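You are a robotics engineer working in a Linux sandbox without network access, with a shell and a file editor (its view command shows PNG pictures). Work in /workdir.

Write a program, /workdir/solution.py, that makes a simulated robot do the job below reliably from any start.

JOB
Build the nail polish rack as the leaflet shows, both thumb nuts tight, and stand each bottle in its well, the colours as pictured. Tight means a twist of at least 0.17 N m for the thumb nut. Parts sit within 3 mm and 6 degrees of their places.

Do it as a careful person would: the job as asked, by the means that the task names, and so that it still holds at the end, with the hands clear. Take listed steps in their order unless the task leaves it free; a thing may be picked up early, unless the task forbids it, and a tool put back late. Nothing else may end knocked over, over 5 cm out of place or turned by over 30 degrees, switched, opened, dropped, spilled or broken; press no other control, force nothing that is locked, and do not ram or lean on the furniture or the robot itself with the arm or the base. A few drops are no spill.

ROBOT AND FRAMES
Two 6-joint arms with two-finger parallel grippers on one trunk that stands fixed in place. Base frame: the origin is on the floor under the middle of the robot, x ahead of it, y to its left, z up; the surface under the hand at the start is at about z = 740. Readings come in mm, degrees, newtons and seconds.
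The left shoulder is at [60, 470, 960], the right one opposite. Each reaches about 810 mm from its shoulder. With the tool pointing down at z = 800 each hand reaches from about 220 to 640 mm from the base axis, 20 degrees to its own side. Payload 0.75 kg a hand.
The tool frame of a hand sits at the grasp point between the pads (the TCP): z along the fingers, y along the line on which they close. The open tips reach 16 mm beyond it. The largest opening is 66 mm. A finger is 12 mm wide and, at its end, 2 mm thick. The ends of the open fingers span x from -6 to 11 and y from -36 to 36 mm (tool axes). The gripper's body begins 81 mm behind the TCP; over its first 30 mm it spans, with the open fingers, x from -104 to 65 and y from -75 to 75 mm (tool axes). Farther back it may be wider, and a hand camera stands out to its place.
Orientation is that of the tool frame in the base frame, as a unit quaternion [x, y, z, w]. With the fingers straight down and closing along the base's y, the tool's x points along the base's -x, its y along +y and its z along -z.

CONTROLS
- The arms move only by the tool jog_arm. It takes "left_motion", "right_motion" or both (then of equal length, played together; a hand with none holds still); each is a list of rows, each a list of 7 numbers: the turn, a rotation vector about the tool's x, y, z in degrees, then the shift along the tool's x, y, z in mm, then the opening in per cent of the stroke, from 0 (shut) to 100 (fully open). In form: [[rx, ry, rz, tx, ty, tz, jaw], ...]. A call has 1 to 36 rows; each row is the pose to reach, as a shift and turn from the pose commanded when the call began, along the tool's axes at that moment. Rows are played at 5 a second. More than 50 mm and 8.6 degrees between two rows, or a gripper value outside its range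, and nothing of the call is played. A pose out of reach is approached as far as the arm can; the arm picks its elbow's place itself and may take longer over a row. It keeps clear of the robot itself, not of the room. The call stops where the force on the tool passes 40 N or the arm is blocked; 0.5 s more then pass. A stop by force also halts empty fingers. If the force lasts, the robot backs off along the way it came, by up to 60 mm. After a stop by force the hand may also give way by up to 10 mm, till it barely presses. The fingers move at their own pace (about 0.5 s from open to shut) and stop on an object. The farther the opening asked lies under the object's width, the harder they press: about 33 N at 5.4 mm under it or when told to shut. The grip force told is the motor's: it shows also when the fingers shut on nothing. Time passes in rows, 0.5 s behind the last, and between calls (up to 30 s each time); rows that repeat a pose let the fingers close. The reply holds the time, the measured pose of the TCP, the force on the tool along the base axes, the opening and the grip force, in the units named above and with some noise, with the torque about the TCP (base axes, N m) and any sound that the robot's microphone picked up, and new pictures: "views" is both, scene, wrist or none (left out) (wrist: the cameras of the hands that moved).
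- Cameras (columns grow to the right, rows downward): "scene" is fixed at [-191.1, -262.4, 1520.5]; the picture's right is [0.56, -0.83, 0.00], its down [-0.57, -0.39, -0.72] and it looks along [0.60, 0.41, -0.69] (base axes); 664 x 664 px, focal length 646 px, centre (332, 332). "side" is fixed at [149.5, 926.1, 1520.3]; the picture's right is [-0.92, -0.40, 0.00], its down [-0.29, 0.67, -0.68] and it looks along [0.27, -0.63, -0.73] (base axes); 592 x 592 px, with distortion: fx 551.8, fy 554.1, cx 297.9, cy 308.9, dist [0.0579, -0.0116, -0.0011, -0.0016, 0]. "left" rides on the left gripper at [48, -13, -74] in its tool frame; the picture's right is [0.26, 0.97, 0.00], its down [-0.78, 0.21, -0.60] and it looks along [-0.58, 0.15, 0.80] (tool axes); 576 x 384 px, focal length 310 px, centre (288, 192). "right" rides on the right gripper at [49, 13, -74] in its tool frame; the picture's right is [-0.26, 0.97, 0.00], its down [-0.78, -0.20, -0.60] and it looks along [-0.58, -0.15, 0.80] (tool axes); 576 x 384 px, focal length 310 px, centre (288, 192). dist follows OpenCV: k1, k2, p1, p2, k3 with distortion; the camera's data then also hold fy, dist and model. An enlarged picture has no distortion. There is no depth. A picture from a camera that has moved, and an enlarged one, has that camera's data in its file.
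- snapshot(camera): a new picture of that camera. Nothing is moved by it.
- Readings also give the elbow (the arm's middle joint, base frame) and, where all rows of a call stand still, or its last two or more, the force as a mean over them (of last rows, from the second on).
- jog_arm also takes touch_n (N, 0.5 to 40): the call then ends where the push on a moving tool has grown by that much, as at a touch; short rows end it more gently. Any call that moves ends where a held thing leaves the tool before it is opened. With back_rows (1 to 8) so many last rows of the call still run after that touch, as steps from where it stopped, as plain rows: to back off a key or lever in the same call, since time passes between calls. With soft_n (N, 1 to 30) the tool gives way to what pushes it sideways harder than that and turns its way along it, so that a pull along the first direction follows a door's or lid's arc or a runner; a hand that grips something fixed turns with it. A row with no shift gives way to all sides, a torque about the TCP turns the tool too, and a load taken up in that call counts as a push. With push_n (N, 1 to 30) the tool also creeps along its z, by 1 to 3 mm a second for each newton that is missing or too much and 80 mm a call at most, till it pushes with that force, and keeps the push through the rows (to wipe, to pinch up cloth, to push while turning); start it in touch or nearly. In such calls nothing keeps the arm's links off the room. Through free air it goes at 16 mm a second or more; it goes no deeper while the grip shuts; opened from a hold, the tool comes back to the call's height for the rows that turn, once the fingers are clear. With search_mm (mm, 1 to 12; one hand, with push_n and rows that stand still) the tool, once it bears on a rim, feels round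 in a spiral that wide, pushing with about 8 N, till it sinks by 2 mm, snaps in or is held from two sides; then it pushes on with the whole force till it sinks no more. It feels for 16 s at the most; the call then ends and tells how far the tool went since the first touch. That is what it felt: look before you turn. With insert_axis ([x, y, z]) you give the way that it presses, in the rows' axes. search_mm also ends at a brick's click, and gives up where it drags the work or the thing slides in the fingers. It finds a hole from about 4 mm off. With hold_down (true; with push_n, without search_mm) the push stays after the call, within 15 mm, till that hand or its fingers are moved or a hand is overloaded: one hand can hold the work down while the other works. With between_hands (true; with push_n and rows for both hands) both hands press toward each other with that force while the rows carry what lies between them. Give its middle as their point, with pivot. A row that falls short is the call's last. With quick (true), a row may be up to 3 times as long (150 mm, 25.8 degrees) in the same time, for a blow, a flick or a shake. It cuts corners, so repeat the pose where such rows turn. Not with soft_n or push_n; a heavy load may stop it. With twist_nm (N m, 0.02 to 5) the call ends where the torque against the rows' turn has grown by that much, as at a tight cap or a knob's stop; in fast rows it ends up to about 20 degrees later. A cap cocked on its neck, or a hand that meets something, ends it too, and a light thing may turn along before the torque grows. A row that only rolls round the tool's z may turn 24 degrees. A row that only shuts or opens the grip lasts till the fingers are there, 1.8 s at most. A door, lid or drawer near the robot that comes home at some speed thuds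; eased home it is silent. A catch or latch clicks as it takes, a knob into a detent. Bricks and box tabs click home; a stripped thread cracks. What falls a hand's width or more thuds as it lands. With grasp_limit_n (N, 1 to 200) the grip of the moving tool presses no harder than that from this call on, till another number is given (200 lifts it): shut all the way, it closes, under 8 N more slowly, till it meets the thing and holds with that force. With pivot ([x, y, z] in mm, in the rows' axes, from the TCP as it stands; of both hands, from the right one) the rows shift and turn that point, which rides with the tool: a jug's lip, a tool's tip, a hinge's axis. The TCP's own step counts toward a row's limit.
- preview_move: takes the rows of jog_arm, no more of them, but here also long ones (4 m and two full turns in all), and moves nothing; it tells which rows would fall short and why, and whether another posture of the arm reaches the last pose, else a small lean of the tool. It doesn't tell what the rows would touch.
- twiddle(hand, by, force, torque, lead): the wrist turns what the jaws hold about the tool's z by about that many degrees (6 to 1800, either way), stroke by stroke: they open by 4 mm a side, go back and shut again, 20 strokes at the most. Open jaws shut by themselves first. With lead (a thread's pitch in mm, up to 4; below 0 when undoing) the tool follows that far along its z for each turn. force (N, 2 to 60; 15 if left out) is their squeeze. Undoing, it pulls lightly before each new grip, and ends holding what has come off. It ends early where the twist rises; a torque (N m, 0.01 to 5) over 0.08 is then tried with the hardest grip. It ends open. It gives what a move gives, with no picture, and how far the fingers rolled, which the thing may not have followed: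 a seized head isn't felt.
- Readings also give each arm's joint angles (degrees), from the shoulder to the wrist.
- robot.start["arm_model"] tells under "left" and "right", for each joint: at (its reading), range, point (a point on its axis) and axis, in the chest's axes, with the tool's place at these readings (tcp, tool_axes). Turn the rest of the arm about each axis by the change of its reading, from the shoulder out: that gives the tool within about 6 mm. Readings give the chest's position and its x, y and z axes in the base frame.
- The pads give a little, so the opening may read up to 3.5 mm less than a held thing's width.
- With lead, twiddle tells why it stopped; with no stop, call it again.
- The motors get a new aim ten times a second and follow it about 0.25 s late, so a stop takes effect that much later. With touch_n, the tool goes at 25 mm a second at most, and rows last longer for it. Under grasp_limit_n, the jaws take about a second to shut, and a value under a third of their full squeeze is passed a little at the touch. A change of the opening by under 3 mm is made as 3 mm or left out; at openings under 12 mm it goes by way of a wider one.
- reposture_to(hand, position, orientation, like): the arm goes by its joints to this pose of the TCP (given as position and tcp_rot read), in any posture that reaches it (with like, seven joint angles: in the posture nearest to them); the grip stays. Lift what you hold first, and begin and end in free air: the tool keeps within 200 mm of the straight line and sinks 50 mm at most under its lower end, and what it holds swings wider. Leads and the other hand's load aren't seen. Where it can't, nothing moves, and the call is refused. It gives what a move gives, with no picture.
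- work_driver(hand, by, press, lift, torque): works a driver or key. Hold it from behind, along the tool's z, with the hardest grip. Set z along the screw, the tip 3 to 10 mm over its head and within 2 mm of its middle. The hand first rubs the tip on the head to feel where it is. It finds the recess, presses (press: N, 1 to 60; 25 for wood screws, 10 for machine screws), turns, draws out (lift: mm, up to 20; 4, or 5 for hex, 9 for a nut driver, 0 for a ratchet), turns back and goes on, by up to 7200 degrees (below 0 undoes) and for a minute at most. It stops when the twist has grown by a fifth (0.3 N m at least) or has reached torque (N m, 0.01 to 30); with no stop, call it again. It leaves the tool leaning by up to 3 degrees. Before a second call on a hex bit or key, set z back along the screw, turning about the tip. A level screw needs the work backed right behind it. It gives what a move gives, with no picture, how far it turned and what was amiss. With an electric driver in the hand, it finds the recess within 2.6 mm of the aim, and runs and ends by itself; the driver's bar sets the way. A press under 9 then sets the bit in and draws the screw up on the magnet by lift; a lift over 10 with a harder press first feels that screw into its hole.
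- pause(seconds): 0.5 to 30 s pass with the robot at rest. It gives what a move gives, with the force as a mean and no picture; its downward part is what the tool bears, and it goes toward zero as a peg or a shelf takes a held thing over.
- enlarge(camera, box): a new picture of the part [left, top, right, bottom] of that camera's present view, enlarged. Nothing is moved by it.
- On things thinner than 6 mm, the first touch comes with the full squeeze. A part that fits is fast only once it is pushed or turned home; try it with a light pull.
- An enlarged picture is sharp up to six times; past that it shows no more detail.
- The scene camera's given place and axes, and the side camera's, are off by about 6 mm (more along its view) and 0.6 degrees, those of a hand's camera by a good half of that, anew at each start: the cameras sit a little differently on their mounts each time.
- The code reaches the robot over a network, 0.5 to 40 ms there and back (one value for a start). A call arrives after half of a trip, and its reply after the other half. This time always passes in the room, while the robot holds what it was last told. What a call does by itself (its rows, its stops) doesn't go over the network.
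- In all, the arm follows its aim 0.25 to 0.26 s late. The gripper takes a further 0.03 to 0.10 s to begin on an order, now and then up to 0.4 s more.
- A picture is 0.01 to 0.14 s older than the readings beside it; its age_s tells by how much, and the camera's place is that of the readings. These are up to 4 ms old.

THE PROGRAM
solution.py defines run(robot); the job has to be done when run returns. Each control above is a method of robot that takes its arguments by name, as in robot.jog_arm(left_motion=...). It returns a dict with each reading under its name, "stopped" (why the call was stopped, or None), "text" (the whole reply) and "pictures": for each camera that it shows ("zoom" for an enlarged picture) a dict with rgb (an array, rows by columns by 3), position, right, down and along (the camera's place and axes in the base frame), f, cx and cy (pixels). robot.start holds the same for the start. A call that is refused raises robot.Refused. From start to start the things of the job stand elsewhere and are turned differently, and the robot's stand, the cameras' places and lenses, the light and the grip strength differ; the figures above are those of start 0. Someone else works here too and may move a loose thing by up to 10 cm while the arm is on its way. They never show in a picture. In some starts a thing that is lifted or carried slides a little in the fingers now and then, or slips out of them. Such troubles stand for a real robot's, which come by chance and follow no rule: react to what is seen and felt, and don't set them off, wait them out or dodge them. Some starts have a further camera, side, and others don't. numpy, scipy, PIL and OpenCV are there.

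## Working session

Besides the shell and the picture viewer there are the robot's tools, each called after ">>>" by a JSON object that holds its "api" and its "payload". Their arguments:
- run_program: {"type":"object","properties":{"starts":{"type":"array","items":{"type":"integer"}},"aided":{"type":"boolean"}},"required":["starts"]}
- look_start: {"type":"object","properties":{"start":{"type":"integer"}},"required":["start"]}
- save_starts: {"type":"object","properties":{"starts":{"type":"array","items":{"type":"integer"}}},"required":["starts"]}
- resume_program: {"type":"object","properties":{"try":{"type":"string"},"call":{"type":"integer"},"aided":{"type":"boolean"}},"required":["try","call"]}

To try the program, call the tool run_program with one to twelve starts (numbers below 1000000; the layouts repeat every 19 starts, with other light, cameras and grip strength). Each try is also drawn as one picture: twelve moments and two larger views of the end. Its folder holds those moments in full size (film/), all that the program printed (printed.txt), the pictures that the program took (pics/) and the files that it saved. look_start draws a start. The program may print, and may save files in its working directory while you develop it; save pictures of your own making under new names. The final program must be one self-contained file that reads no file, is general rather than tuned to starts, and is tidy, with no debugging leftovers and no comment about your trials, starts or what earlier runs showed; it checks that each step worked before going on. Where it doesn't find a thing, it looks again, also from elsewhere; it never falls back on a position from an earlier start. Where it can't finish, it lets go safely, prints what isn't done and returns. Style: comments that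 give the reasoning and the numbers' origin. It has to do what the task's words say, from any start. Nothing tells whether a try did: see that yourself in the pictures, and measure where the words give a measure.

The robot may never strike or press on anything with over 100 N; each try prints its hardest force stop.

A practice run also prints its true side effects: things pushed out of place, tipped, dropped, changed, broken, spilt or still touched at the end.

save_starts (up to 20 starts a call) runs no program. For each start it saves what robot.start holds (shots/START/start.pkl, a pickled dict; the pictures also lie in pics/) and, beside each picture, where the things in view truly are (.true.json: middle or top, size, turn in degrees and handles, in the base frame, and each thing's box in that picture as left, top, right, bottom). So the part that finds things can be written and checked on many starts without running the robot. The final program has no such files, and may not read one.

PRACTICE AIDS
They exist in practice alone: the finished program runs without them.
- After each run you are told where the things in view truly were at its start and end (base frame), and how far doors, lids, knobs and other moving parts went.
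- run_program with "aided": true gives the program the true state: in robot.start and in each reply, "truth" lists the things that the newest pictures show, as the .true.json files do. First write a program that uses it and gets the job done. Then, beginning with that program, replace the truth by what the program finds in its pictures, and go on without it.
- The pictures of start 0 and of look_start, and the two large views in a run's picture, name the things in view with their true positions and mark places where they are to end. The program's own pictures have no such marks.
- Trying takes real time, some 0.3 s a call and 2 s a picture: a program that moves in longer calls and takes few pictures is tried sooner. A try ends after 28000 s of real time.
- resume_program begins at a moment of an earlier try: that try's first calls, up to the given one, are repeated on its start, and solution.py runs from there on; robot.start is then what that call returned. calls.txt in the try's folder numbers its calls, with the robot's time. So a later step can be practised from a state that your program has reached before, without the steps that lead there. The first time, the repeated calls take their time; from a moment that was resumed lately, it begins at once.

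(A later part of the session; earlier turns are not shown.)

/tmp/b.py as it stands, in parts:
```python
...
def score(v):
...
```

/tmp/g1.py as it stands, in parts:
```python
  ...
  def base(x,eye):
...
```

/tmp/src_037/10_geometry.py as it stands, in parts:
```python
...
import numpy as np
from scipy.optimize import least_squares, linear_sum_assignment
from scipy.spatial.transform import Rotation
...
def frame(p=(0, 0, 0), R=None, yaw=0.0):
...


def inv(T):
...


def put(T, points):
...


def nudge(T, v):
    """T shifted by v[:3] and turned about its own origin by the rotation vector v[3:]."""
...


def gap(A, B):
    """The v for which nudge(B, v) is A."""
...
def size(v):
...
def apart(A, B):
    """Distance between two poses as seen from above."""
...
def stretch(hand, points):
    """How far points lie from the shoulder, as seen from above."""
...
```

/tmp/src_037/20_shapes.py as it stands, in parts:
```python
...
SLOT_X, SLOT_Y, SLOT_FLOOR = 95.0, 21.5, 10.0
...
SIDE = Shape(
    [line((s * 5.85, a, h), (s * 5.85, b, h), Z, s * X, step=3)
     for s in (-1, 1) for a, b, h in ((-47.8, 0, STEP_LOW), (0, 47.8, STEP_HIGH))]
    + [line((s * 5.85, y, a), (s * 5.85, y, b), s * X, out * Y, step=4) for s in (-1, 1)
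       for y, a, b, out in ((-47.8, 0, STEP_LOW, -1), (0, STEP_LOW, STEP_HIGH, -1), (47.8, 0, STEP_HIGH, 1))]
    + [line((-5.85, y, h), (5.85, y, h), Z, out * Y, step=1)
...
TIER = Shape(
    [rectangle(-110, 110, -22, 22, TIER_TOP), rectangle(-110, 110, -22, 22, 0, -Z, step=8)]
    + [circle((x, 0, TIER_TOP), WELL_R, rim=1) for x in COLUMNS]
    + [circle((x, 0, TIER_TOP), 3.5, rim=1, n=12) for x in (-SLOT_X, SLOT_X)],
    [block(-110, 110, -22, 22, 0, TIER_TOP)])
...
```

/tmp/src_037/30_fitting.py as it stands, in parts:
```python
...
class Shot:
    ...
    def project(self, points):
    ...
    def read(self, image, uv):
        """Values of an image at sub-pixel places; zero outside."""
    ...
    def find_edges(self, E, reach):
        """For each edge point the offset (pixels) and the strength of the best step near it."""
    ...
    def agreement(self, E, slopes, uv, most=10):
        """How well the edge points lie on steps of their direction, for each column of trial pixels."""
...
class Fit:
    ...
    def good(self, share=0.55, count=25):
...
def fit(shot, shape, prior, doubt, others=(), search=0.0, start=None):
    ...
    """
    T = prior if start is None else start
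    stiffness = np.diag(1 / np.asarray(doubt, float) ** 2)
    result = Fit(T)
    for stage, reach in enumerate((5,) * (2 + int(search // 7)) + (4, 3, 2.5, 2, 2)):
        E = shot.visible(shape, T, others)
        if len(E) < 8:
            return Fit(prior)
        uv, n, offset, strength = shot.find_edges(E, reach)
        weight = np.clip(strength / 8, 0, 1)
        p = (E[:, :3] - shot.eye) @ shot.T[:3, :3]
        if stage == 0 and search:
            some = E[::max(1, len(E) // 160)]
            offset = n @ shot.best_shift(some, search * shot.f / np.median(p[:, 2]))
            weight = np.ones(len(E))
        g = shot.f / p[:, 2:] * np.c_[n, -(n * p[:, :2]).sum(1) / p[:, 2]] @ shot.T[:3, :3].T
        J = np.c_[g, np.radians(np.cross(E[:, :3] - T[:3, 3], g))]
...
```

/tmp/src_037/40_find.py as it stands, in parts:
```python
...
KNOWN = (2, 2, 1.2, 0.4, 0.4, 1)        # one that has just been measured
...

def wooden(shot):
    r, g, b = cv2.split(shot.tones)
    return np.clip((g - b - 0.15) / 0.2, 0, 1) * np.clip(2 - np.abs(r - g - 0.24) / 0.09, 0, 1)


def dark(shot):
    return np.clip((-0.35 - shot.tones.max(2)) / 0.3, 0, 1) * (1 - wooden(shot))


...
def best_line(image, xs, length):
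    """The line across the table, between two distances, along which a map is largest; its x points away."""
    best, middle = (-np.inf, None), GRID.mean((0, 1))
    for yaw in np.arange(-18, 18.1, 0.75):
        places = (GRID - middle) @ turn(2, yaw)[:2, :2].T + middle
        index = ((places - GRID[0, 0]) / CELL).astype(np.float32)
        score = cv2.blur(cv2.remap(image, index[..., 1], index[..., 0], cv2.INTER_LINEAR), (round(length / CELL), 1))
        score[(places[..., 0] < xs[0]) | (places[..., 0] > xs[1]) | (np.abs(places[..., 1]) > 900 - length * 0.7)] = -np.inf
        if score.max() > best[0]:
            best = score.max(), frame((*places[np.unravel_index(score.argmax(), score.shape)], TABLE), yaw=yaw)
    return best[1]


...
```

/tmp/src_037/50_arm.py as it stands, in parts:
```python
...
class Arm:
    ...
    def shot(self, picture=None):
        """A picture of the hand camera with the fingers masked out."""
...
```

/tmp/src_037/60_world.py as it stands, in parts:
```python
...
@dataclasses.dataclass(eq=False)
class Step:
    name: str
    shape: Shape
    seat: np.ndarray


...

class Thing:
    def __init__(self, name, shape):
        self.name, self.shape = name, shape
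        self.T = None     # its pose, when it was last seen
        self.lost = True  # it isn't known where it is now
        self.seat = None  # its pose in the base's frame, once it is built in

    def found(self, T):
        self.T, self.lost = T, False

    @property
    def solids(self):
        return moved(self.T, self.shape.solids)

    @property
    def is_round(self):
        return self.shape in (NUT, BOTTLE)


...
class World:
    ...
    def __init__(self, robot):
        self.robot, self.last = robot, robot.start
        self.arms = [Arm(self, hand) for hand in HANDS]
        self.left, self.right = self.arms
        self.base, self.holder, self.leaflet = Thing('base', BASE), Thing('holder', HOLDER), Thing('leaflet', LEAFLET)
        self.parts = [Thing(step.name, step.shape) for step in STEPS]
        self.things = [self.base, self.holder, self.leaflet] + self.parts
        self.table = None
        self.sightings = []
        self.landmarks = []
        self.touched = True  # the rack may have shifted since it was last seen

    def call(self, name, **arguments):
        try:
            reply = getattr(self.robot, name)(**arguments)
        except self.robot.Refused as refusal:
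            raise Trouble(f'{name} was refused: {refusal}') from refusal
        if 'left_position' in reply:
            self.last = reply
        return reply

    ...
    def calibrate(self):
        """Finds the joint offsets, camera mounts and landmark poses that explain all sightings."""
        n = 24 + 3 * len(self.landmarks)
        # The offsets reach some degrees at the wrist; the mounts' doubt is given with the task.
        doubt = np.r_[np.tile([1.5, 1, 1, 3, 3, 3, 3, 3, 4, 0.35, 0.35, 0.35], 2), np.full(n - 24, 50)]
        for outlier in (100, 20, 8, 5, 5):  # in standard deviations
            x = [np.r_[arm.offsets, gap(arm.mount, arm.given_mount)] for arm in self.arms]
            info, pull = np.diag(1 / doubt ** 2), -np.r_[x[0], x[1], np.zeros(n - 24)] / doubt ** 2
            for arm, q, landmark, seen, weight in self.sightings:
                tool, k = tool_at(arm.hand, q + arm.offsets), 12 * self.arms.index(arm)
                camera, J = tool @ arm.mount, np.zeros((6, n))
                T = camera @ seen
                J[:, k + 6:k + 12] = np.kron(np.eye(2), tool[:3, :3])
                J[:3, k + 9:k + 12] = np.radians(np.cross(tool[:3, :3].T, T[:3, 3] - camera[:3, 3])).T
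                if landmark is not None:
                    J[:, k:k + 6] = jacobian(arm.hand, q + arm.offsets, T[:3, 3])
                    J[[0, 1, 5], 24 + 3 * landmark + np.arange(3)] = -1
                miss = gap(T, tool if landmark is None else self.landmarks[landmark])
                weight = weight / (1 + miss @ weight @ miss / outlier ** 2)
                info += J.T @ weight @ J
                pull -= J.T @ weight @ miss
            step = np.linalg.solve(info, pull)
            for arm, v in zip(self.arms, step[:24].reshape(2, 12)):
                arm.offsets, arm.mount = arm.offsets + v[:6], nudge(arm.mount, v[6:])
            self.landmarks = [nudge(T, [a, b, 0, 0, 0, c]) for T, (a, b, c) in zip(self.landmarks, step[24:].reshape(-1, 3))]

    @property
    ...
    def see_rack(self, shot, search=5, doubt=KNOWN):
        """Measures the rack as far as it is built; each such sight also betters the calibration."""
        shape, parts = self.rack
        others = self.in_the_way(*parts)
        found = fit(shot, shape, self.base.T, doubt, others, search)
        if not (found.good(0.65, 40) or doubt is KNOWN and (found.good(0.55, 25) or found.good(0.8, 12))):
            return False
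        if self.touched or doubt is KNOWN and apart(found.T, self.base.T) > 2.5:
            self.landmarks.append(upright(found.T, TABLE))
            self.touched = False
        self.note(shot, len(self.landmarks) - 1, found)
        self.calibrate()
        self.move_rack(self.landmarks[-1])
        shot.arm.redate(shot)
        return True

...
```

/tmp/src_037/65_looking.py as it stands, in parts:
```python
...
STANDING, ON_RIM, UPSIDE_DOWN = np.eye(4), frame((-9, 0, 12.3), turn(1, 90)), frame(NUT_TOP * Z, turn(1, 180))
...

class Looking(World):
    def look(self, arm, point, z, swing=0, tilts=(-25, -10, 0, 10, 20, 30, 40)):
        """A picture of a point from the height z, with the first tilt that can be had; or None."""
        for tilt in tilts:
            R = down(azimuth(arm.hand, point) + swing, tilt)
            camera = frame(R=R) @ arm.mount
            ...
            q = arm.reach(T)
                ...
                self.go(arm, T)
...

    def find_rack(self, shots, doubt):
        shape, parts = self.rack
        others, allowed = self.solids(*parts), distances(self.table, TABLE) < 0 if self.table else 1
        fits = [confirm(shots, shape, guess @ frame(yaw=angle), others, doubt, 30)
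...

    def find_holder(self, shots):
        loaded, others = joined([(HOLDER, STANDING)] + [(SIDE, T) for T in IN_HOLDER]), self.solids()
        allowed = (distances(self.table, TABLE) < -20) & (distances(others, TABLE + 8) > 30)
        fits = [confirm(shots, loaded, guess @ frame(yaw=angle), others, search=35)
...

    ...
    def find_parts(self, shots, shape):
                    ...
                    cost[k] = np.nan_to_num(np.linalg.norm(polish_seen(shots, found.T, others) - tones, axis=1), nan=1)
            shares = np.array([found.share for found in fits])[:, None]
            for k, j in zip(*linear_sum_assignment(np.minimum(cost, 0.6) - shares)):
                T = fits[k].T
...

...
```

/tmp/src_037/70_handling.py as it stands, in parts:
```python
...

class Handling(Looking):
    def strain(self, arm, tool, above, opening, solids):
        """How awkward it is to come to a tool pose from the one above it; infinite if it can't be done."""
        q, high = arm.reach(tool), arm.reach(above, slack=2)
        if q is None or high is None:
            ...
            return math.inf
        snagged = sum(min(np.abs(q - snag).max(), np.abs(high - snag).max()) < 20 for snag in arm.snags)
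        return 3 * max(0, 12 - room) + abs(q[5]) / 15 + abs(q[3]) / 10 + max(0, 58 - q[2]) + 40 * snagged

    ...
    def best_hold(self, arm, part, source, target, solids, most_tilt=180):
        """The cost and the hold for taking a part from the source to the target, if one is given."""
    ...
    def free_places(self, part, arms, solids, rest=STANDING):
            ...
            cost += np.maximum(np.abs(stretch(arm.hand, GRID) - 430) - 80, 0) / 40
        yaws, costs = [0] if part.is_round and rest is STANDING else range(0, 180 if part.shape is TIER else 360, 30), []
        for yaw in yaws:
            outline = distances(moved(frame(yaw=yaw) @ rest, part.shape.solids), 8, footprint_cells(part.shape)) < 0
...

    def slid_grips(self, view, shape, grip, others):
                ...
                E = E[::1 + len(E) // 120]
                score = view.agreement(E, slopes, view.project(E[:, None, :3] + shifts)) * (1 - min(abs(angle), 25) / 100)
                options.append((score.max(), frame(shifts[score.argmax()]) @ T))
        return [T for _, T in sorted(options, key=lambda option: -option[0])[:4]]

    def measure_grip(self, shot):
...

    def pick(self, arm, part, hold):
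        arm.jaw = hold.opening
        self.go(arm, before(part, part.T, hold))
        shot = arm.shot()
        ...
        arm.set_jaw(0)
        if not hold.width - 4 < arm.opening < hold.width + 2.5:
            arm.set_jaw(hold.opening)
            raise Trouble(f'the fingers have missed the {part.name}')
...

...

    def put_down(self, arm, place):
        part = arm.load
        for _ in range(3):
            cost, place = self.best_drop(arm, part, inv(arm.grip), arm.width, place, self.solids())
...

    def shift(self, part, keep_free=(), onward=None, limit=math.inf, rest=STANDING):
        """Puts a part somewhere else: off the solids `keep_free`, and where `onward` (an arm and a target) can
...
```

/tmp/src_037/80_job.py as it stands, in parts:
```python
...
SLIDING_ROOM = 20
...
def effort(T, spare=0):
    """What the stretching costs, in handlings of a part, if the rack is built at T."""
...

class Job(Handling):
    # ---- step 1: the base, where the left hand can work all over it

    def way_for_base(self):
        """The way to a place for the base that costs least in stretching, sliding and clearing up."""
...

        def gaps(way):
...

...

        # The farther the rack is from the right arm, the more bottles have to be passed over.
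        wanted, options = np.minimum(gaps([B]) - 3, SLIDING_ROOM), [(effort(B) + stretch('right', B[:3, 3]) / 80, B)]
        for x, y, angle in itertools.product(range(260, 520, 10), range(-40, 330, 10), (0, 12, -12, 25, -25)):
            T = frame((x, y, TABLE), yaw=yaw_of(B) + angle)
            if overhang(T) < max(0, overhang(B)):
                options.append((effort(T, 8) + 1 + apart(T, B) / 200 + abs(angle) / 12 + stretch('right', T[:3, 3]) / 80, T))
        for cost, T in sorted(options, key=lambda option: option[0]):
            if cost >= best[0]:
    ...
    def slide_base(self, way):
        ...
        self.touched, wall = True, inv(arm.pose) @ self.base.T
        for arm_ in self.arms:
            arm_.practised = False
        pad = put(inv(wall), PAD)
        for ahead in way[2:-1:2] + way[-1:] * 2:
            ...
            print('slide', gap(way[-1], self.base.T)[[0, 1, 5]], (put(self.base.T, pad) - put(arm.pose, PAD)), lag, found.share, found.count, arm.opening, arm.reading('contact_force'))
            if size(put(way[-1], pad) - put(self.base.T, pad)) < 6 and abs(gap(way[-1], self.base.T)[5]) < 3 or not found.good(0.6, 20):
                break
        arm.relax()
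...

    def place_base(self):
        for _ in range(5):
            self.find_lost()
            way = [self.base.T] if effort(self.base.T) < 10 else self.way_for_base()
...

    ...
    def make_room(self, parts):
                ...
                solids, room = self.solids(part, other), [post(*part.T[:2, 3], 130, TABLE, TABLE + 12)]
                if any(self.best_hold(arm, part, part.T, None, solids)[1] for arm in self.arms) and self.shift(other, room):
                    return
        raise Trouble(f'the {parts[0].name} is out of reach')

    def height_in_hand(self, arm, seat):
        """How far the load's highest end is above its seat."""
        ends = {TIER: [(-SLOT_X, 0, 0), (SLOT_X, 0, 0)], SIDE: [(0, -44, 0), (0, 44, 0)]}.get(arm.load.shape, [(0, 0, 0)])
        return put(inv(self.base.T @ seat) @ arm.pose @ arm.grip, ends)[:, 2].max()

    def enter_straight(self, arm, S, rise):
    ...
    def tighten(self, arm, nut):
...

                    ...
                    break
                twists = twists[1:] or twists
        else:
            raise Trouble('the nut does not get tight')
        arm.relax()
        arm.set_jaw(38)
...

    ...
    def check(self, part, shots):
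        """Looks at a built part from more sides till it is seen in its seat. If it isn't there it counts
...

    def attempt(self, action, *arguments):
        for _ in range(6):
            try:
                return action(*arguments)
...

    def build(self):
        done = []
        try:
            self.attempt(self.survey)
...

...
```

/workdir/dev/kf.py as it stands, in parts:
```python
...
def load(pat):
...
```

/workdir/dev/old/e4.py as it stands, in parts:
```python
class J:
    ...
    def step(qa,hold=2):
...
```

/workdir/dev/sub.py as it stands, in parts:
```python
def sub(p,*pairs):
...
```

```bash
cd /workdir; python3 - <<'E'
exec(open('dev/sub.py').read())
import re
# temporary prints
p='/workdir/src/80_job.py';s=open(p).read()
s=re.sub(r"\n *print\('(slide|entered|home|stroke|misfit)'.*","",s);open(p,'w').write(s)

sub('40_find.py',
("""        score[(places[..., 0] < xs[0]) | (places[..., 0] > xs[1]) | (np.abs(places[..., 1]) > 900 - length * 0.7)] = -np.inf
""","""        x, y = places[..., 0], places[..., 1]
        score[(x < xs[0]) | (x > xs[1]) | (np.abs(y) > 900 - length * 0.7)] = -np.inf
"""),
("""def wooden(shot):
""","""def wooden(shot):
    \"\"\"From 0 to 1 at each pixel: the kit's wood has about 0.24 of red over green, and little blue.\"\"\"
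"""),
("""def dark(shot):
""","""def dark(shot):
    \"\"\"From 0 to 1 at each pixel: the holder of the sides is about half as light as the table, or less.\"\"\"
"""))

sub('60_world.py',
("""            self.landmarks = [nudge(T, [a, b, 0, 0, 0, c]) for T, (a, b, c) in zip(self.landmarks, step[24:].reshape(-1, 3))]
""","""            self.landmarks = [nudge(T, [x, y, 0, 0, 0, yaw])
                              for T, (x, y, yaw) in zip(self.landmarks, step[24:].reshape(-1, 3))]
"""),
("""            x = [np.r_[arm.offsets, gap(arm.mount, arm.given_mount)] for arm in self.arms]
            info, pull = np.diag(1 / doubt ** 2), -np.r_[x[0], x[1], np.zeros(n - 24)] / doubt ** 2
""","""            now = [np.r_[arm.offsets, gap(arm.mount, arm.given_mount)] for arm in self.arms]
            info, pull = np.diag(1 / doubt ** 2), -np.r_[now[0], now[1], np.zeros(n - 24)] / doubt ** 2
"""),
("""class Step:
""","""class Step:
    \"\"\"Which part goes where.\"\"\"

"""),
("""class Thing:
""","""class Thing:
    \"\"\"Something on the table or in a hand.\"\"\"

"""),
("""        self.table = None
        self.sightings = []
        self.landmarks = []
""","""        self.table = None    # its outline, as a list of solids
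        self.sightings = []  # what the calibration has to explain
        self.landmarks = []  # the base's pose for each spell in which it has stood still
"""),
("""    def call(self, name, **arguments):
""","""    def call(self, name, **arguments):
        \"\"\"Works one of the robot's controls and keeps the newest readings.\"\"\"
"""),
("""        if not (found.good(0.65, 40) or doubt is KNOWN""","""        # Close up or behind a load few edges show; these do if the rack is where it was expected.
        if not (found.good(0.65, 40) or doubt is KNOWN"""))

sub('65_looking.py',
("""class Looking(World):
""","""class Looking(World):
    \"\"\"Takes the hand cameras to where they see things, and finds what is lost.\"\"\"

"""),
("""    def find_rack(self, shots, doubt):
""","""    def find_rack(self, shots, doubt):
        \"\"\"The base is the largest patch of wood; its wells tell its front from its back.\"\"\"
"""),
("""    def find_holder(self, shots):
""","""    def find_holder(self, shots):
        \"\"\"Finds the dark block in which both sides stand at first, and with it the sides.\"\"\"
"""),
("""            shares = np.array([found.share for found in fits])[:, None]
""","""            # Each colour is there once, so all are matched together. Neighbouring colours lie about 0.4 apart.
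            shares = np.array([found.share for found in fits])[:, None]
"""))

sub('70_handling.py',
("""        yaws, costs = [0] if part.is_round and rest is STANDING else range(0, 180 if part.shape is TIER else 360, 30), []
""","""        yaws = [0] if part.is_round and rest is STANDING else range(0, 180 if part.shape is TIER else 360, 30)
        costs = []
"""),
("""                score = view.agreement(E, slopes, view.project(E[:, None, :3] + shifts)) * (1 - min(abs(angle), 25) / 100)
                options.append((score.max(), frame(shifts[score.argmax()]) @ T))
""","""                score = view.agreement(E, slopes, view.project(E[:, None, :3] + shifts))
                likely = 1 - min(abs(angle), 25) / 100
                options.append((score.max() * likely, frame(shifts[score.argmax()]) @ T))
"""),
("""class Handling(Looking):
""","""class Handling(Looking):
    \"\"\"Chooses holds and moves single parts. Costs are counted in degrees of the hand's tilt.\"\"\"

"""),
("""        snagged = sum(""","""        # A tight place, a wrist far from its middle and a nearly straight elbow all cost accuracy.
        snagged = sum("""),
("""    def pick(self, arm, part, hold):
""","""    def pick(self, arm, part, hold):
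        \"\"\"Measures a part afresh, as someone may have moved it, takes it and lifts it a little.\"\"\"
"""),
("""        if not hold.width - 4 < arm.opening < hold.width + 2.5:
""","""        if not hold.width - 4 < arm.opening < hold.width + 2.5:  # the pads give by up to 3.5 mm
"""),
("""    def put_down(self, arm, place):
""","""    def put_down(self, arm, place):
        \"\"\"Stands the load on the table. The aim lies 5 mm too low, so that the soft arm gets it there.\"\"\"
"""))

sub('80_job.py',
("""                options.append((effort(T, 8) + 1 + apart(T, B) / 200 + abs(angle) / 12 + stretch('right', T[:3, 3]) / 80, T))
""","""                options.append((work(T, 8) + 1 + apart(T, B) / 200 + abs(angle) / 12, T))
"""),
("""        # The farther the rack is from the right arm, the more bottles have to be passed over.
        wanted, options = np.minimum(gaps([B]) - 3, SLIDING_ROOM), [(effort(B) + stretch('right', B[:3, 3]) / 80, B)]
""","""        def work(T, spare):
            # The farther the rack is from the right arm, the more bottles have to be passed over.
            return effort(T, spare) + stretch('right', T[:3, 3]) / 80

        wanted, options = np.minimum(gaps([B]) - 3, SLIDING_ROOM), [(work(B, 0), B)]
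"""),
("""        for arm_ in self.arms:
            arm_.practised = False
""","""        self.left.practised = self.right.practised = False
"""),
("""            if size(put(way[-1], pad) - put(self.base.T, pad)) < 6 and abs(gap(way[-1], self.base.T)[5]) < 3 or not found.good(0.6, 20):
""","""            there = size(put(way[-1], pad) - put(self.base.T, pad)) < 6 and abs(gap(way[-1], self.base.T)[5]) < 3
            if there or not found.good(0.6, 20):
"""),
("""                if any(self.best_hold(arm, part, part.T, None, solids)[1] for arm in self.arms) and self.shift(other, room):
""","""                helps = any(self.best_hold(arm, part, part.T, None, solids)[1] for arm in self.arms)
                if helps and self.shift(other, room):
"""),
("""        ends = {TIER: [(-SLOT_X, 0, 0), (SLOT_X, 0, 0)], SIDE: [(0, -44, 0), (0, 44, 0)]}.get(arm.load.shape, [(0, 0, 0)])
        return put(inv(self.base.T @ seat) @ arm.pose @ arm.grip, ends)[:, 2].max()
""","""        end = {TIER: SLOT_X * X, SIDE: 44 * Y}.get(arm.load.shape, np.zeros(3))
        return put(inv(self.base.T @ seat) @ arm.pose @ arm.grip, [end, -end])[:, 2].max()
"""),
("""class Job(Handling):
""","""class Job(Handling):
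    \"\"\"The leaflet's steps, each with its check.\"\"\"

"""),
("""    def place_base(self):
""","""    def place_base(self):
        \"\"\"Leaves the base where it is if the left hand reaches all of it; else slides it, in as many goes as needed.\"\"\"
"""),
("""                twists = twists[1:] or twists
""","""                twists = twists[1:] or twists
                self.touched = True  # fingers that slip over the flutes may push the rack aside
                self.see_rack(arm.shot())
"""),
("""    def attempt(self, action, *arguments):
""","""    def attempt(self, action, *arguments):
        \"\"\"Repeats an action till it works. Each action starts from what is then seen and held.\"\"\"
"""),
("""    def build(self):
""","""    def build(self):
        \"\"\"Does the whole job, and tells what isn't done.\"\"\"
"""))
E
awk 'length>120{print FILENAME": "FNR": "$0}' src/*.py; cat src/*.py > /tmp/final.py; python3 - <<'E'
import ast,re,collections
s=open('/tmp/final.py').read();t=ast.parse(s)
names=[n.name for n in ast.walk(t) if isinstance(n,(ast.FunctionDef,ast.ClassDef))]
names+=[x.id for n in t.body if isinstance(n,ast.Assign) for g in n.targets for x in ast.walk(g) if isinstance(x,ast.Name)]
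names+=[a.asname or a.name for n in t.body if isinstance(n,(ast.Import,ast.ImportFrom)) for a in n.names]
code=re.sub(r'""".*?"""|#[^\n]*','',s,flags=re.S)
print([n for n in names if len(re.findall(r'\b'+n+r'\b',code))<2])
# unused locals
for f in ast.walk(t):
    if isinstance(f,ast.FunctionDef):
        st={x.id for x in ast.walk(f) if isinstance(x,ast.Name) and isinstance(x.ctx,ast.Store)}|{a.arg for a in f.args.args}
        ld={x.id for x in ast.walk(f) if isinstance(x,ast.Name) and isinstance(x.ctx,ast.Load)}
        if st-ld-{'_','self'}: print(f.name,st-ld)
attrs=set(re.findall(r'\.(\w+)(?:, [\w.]+)* = ',code))
print([a for a in attrs if len(re.findall(r'\.'+a+r'\b',code))<2])
E
python3 - <<'E'
import numpy as np,itertools
P={'blue': (-0.25, 0.46, -0.4), 'purple': (0.31, 0.59, -0.43), 'black': (0, 0, -1.2),'orange': (0.57, -0.42, -0.16), 'yellow': (0.1, -0.77, -0.12), 'green': (-0.52, -0.36, -0.58),'red': (0.82, 0.05, -0.38), 'pink': (0.36, 0.12, -0.2), 'white': (0, -0.02, -0.23)}
print(sorted((round(np.linalg.norm(np.subtract(P[a],P[b])),2),a,b) for a,b in itertools.combinations(P,2))[:4])
E
```

```text
['run', 'least_squares']
fit {'uv'}
[]
[(np.float64(0.39), 'pink', 'white'), (np.float64(0.5), 'red', 'pink'), (np.float64(0.53), 'purple', 'pink'), (np.float64(0.57), 'blue', 'white')]
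```

```bash
cd /workdir; python3 - <<'E'
exec(open('dev/sub.py').read())
sub('10_geometry.py',("from scipy.optimize import least_squares, linear_sum_assignment","from scipy.optimize import linear_sum_assignment"))
sub('30_fitting.py',("        uv, n, offset, strength = shot.find_edges(E, reach)","        _, n, offset, strength = shot.find_edges(E, reach)"))
sub('65_looking.py',("Neighbouring colours lie about 0.4 apart.","The nearest two lie 0.4 apart."))
E
cat src/*.py > solution.py; python3 -m py_compile solution.py; grep -nE "#.*(start|trial|run |earlier|tried)|\"\"\".*(start|trial|earlier)" solution.py; grep -nE "open\(|pickle|truth|print\(" solution.py; wc solution.py; cp solution.py dev/final_a.py
```

```text
114:# Link lengths and ranges are those of robot.start["arm_model"].
454:        """How well the edge points lie on steps of their direction, for each column of trial pixels."""
2026:        """Does one step, or takes it up where an earlier try has left it."""
2035:                arm.roll(150 - arm.rolled, 14)  # starts the thread before the fingers first let go
2063:        """Repeats an action till it works. Each action starts from what is then seen and held."""
2068:                print(f'{self.last["time"]:.0f} s: {trouble}')
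2095:        print(f'Not done: {", ".join(missing)}.' if missing else
  2111  14162 106154 solution.py
```

```bash
cd /workdir; sed -i 's/Does one step, or takes it up where an earlier try has left it/Does one step, or takes it up where a mishap has left it/' src/80_job.py; cat src/*.py > solution.py; python3 -m py_compile solution.py; cp solution.py dev/final_a.py
```

```text
(no output)
```

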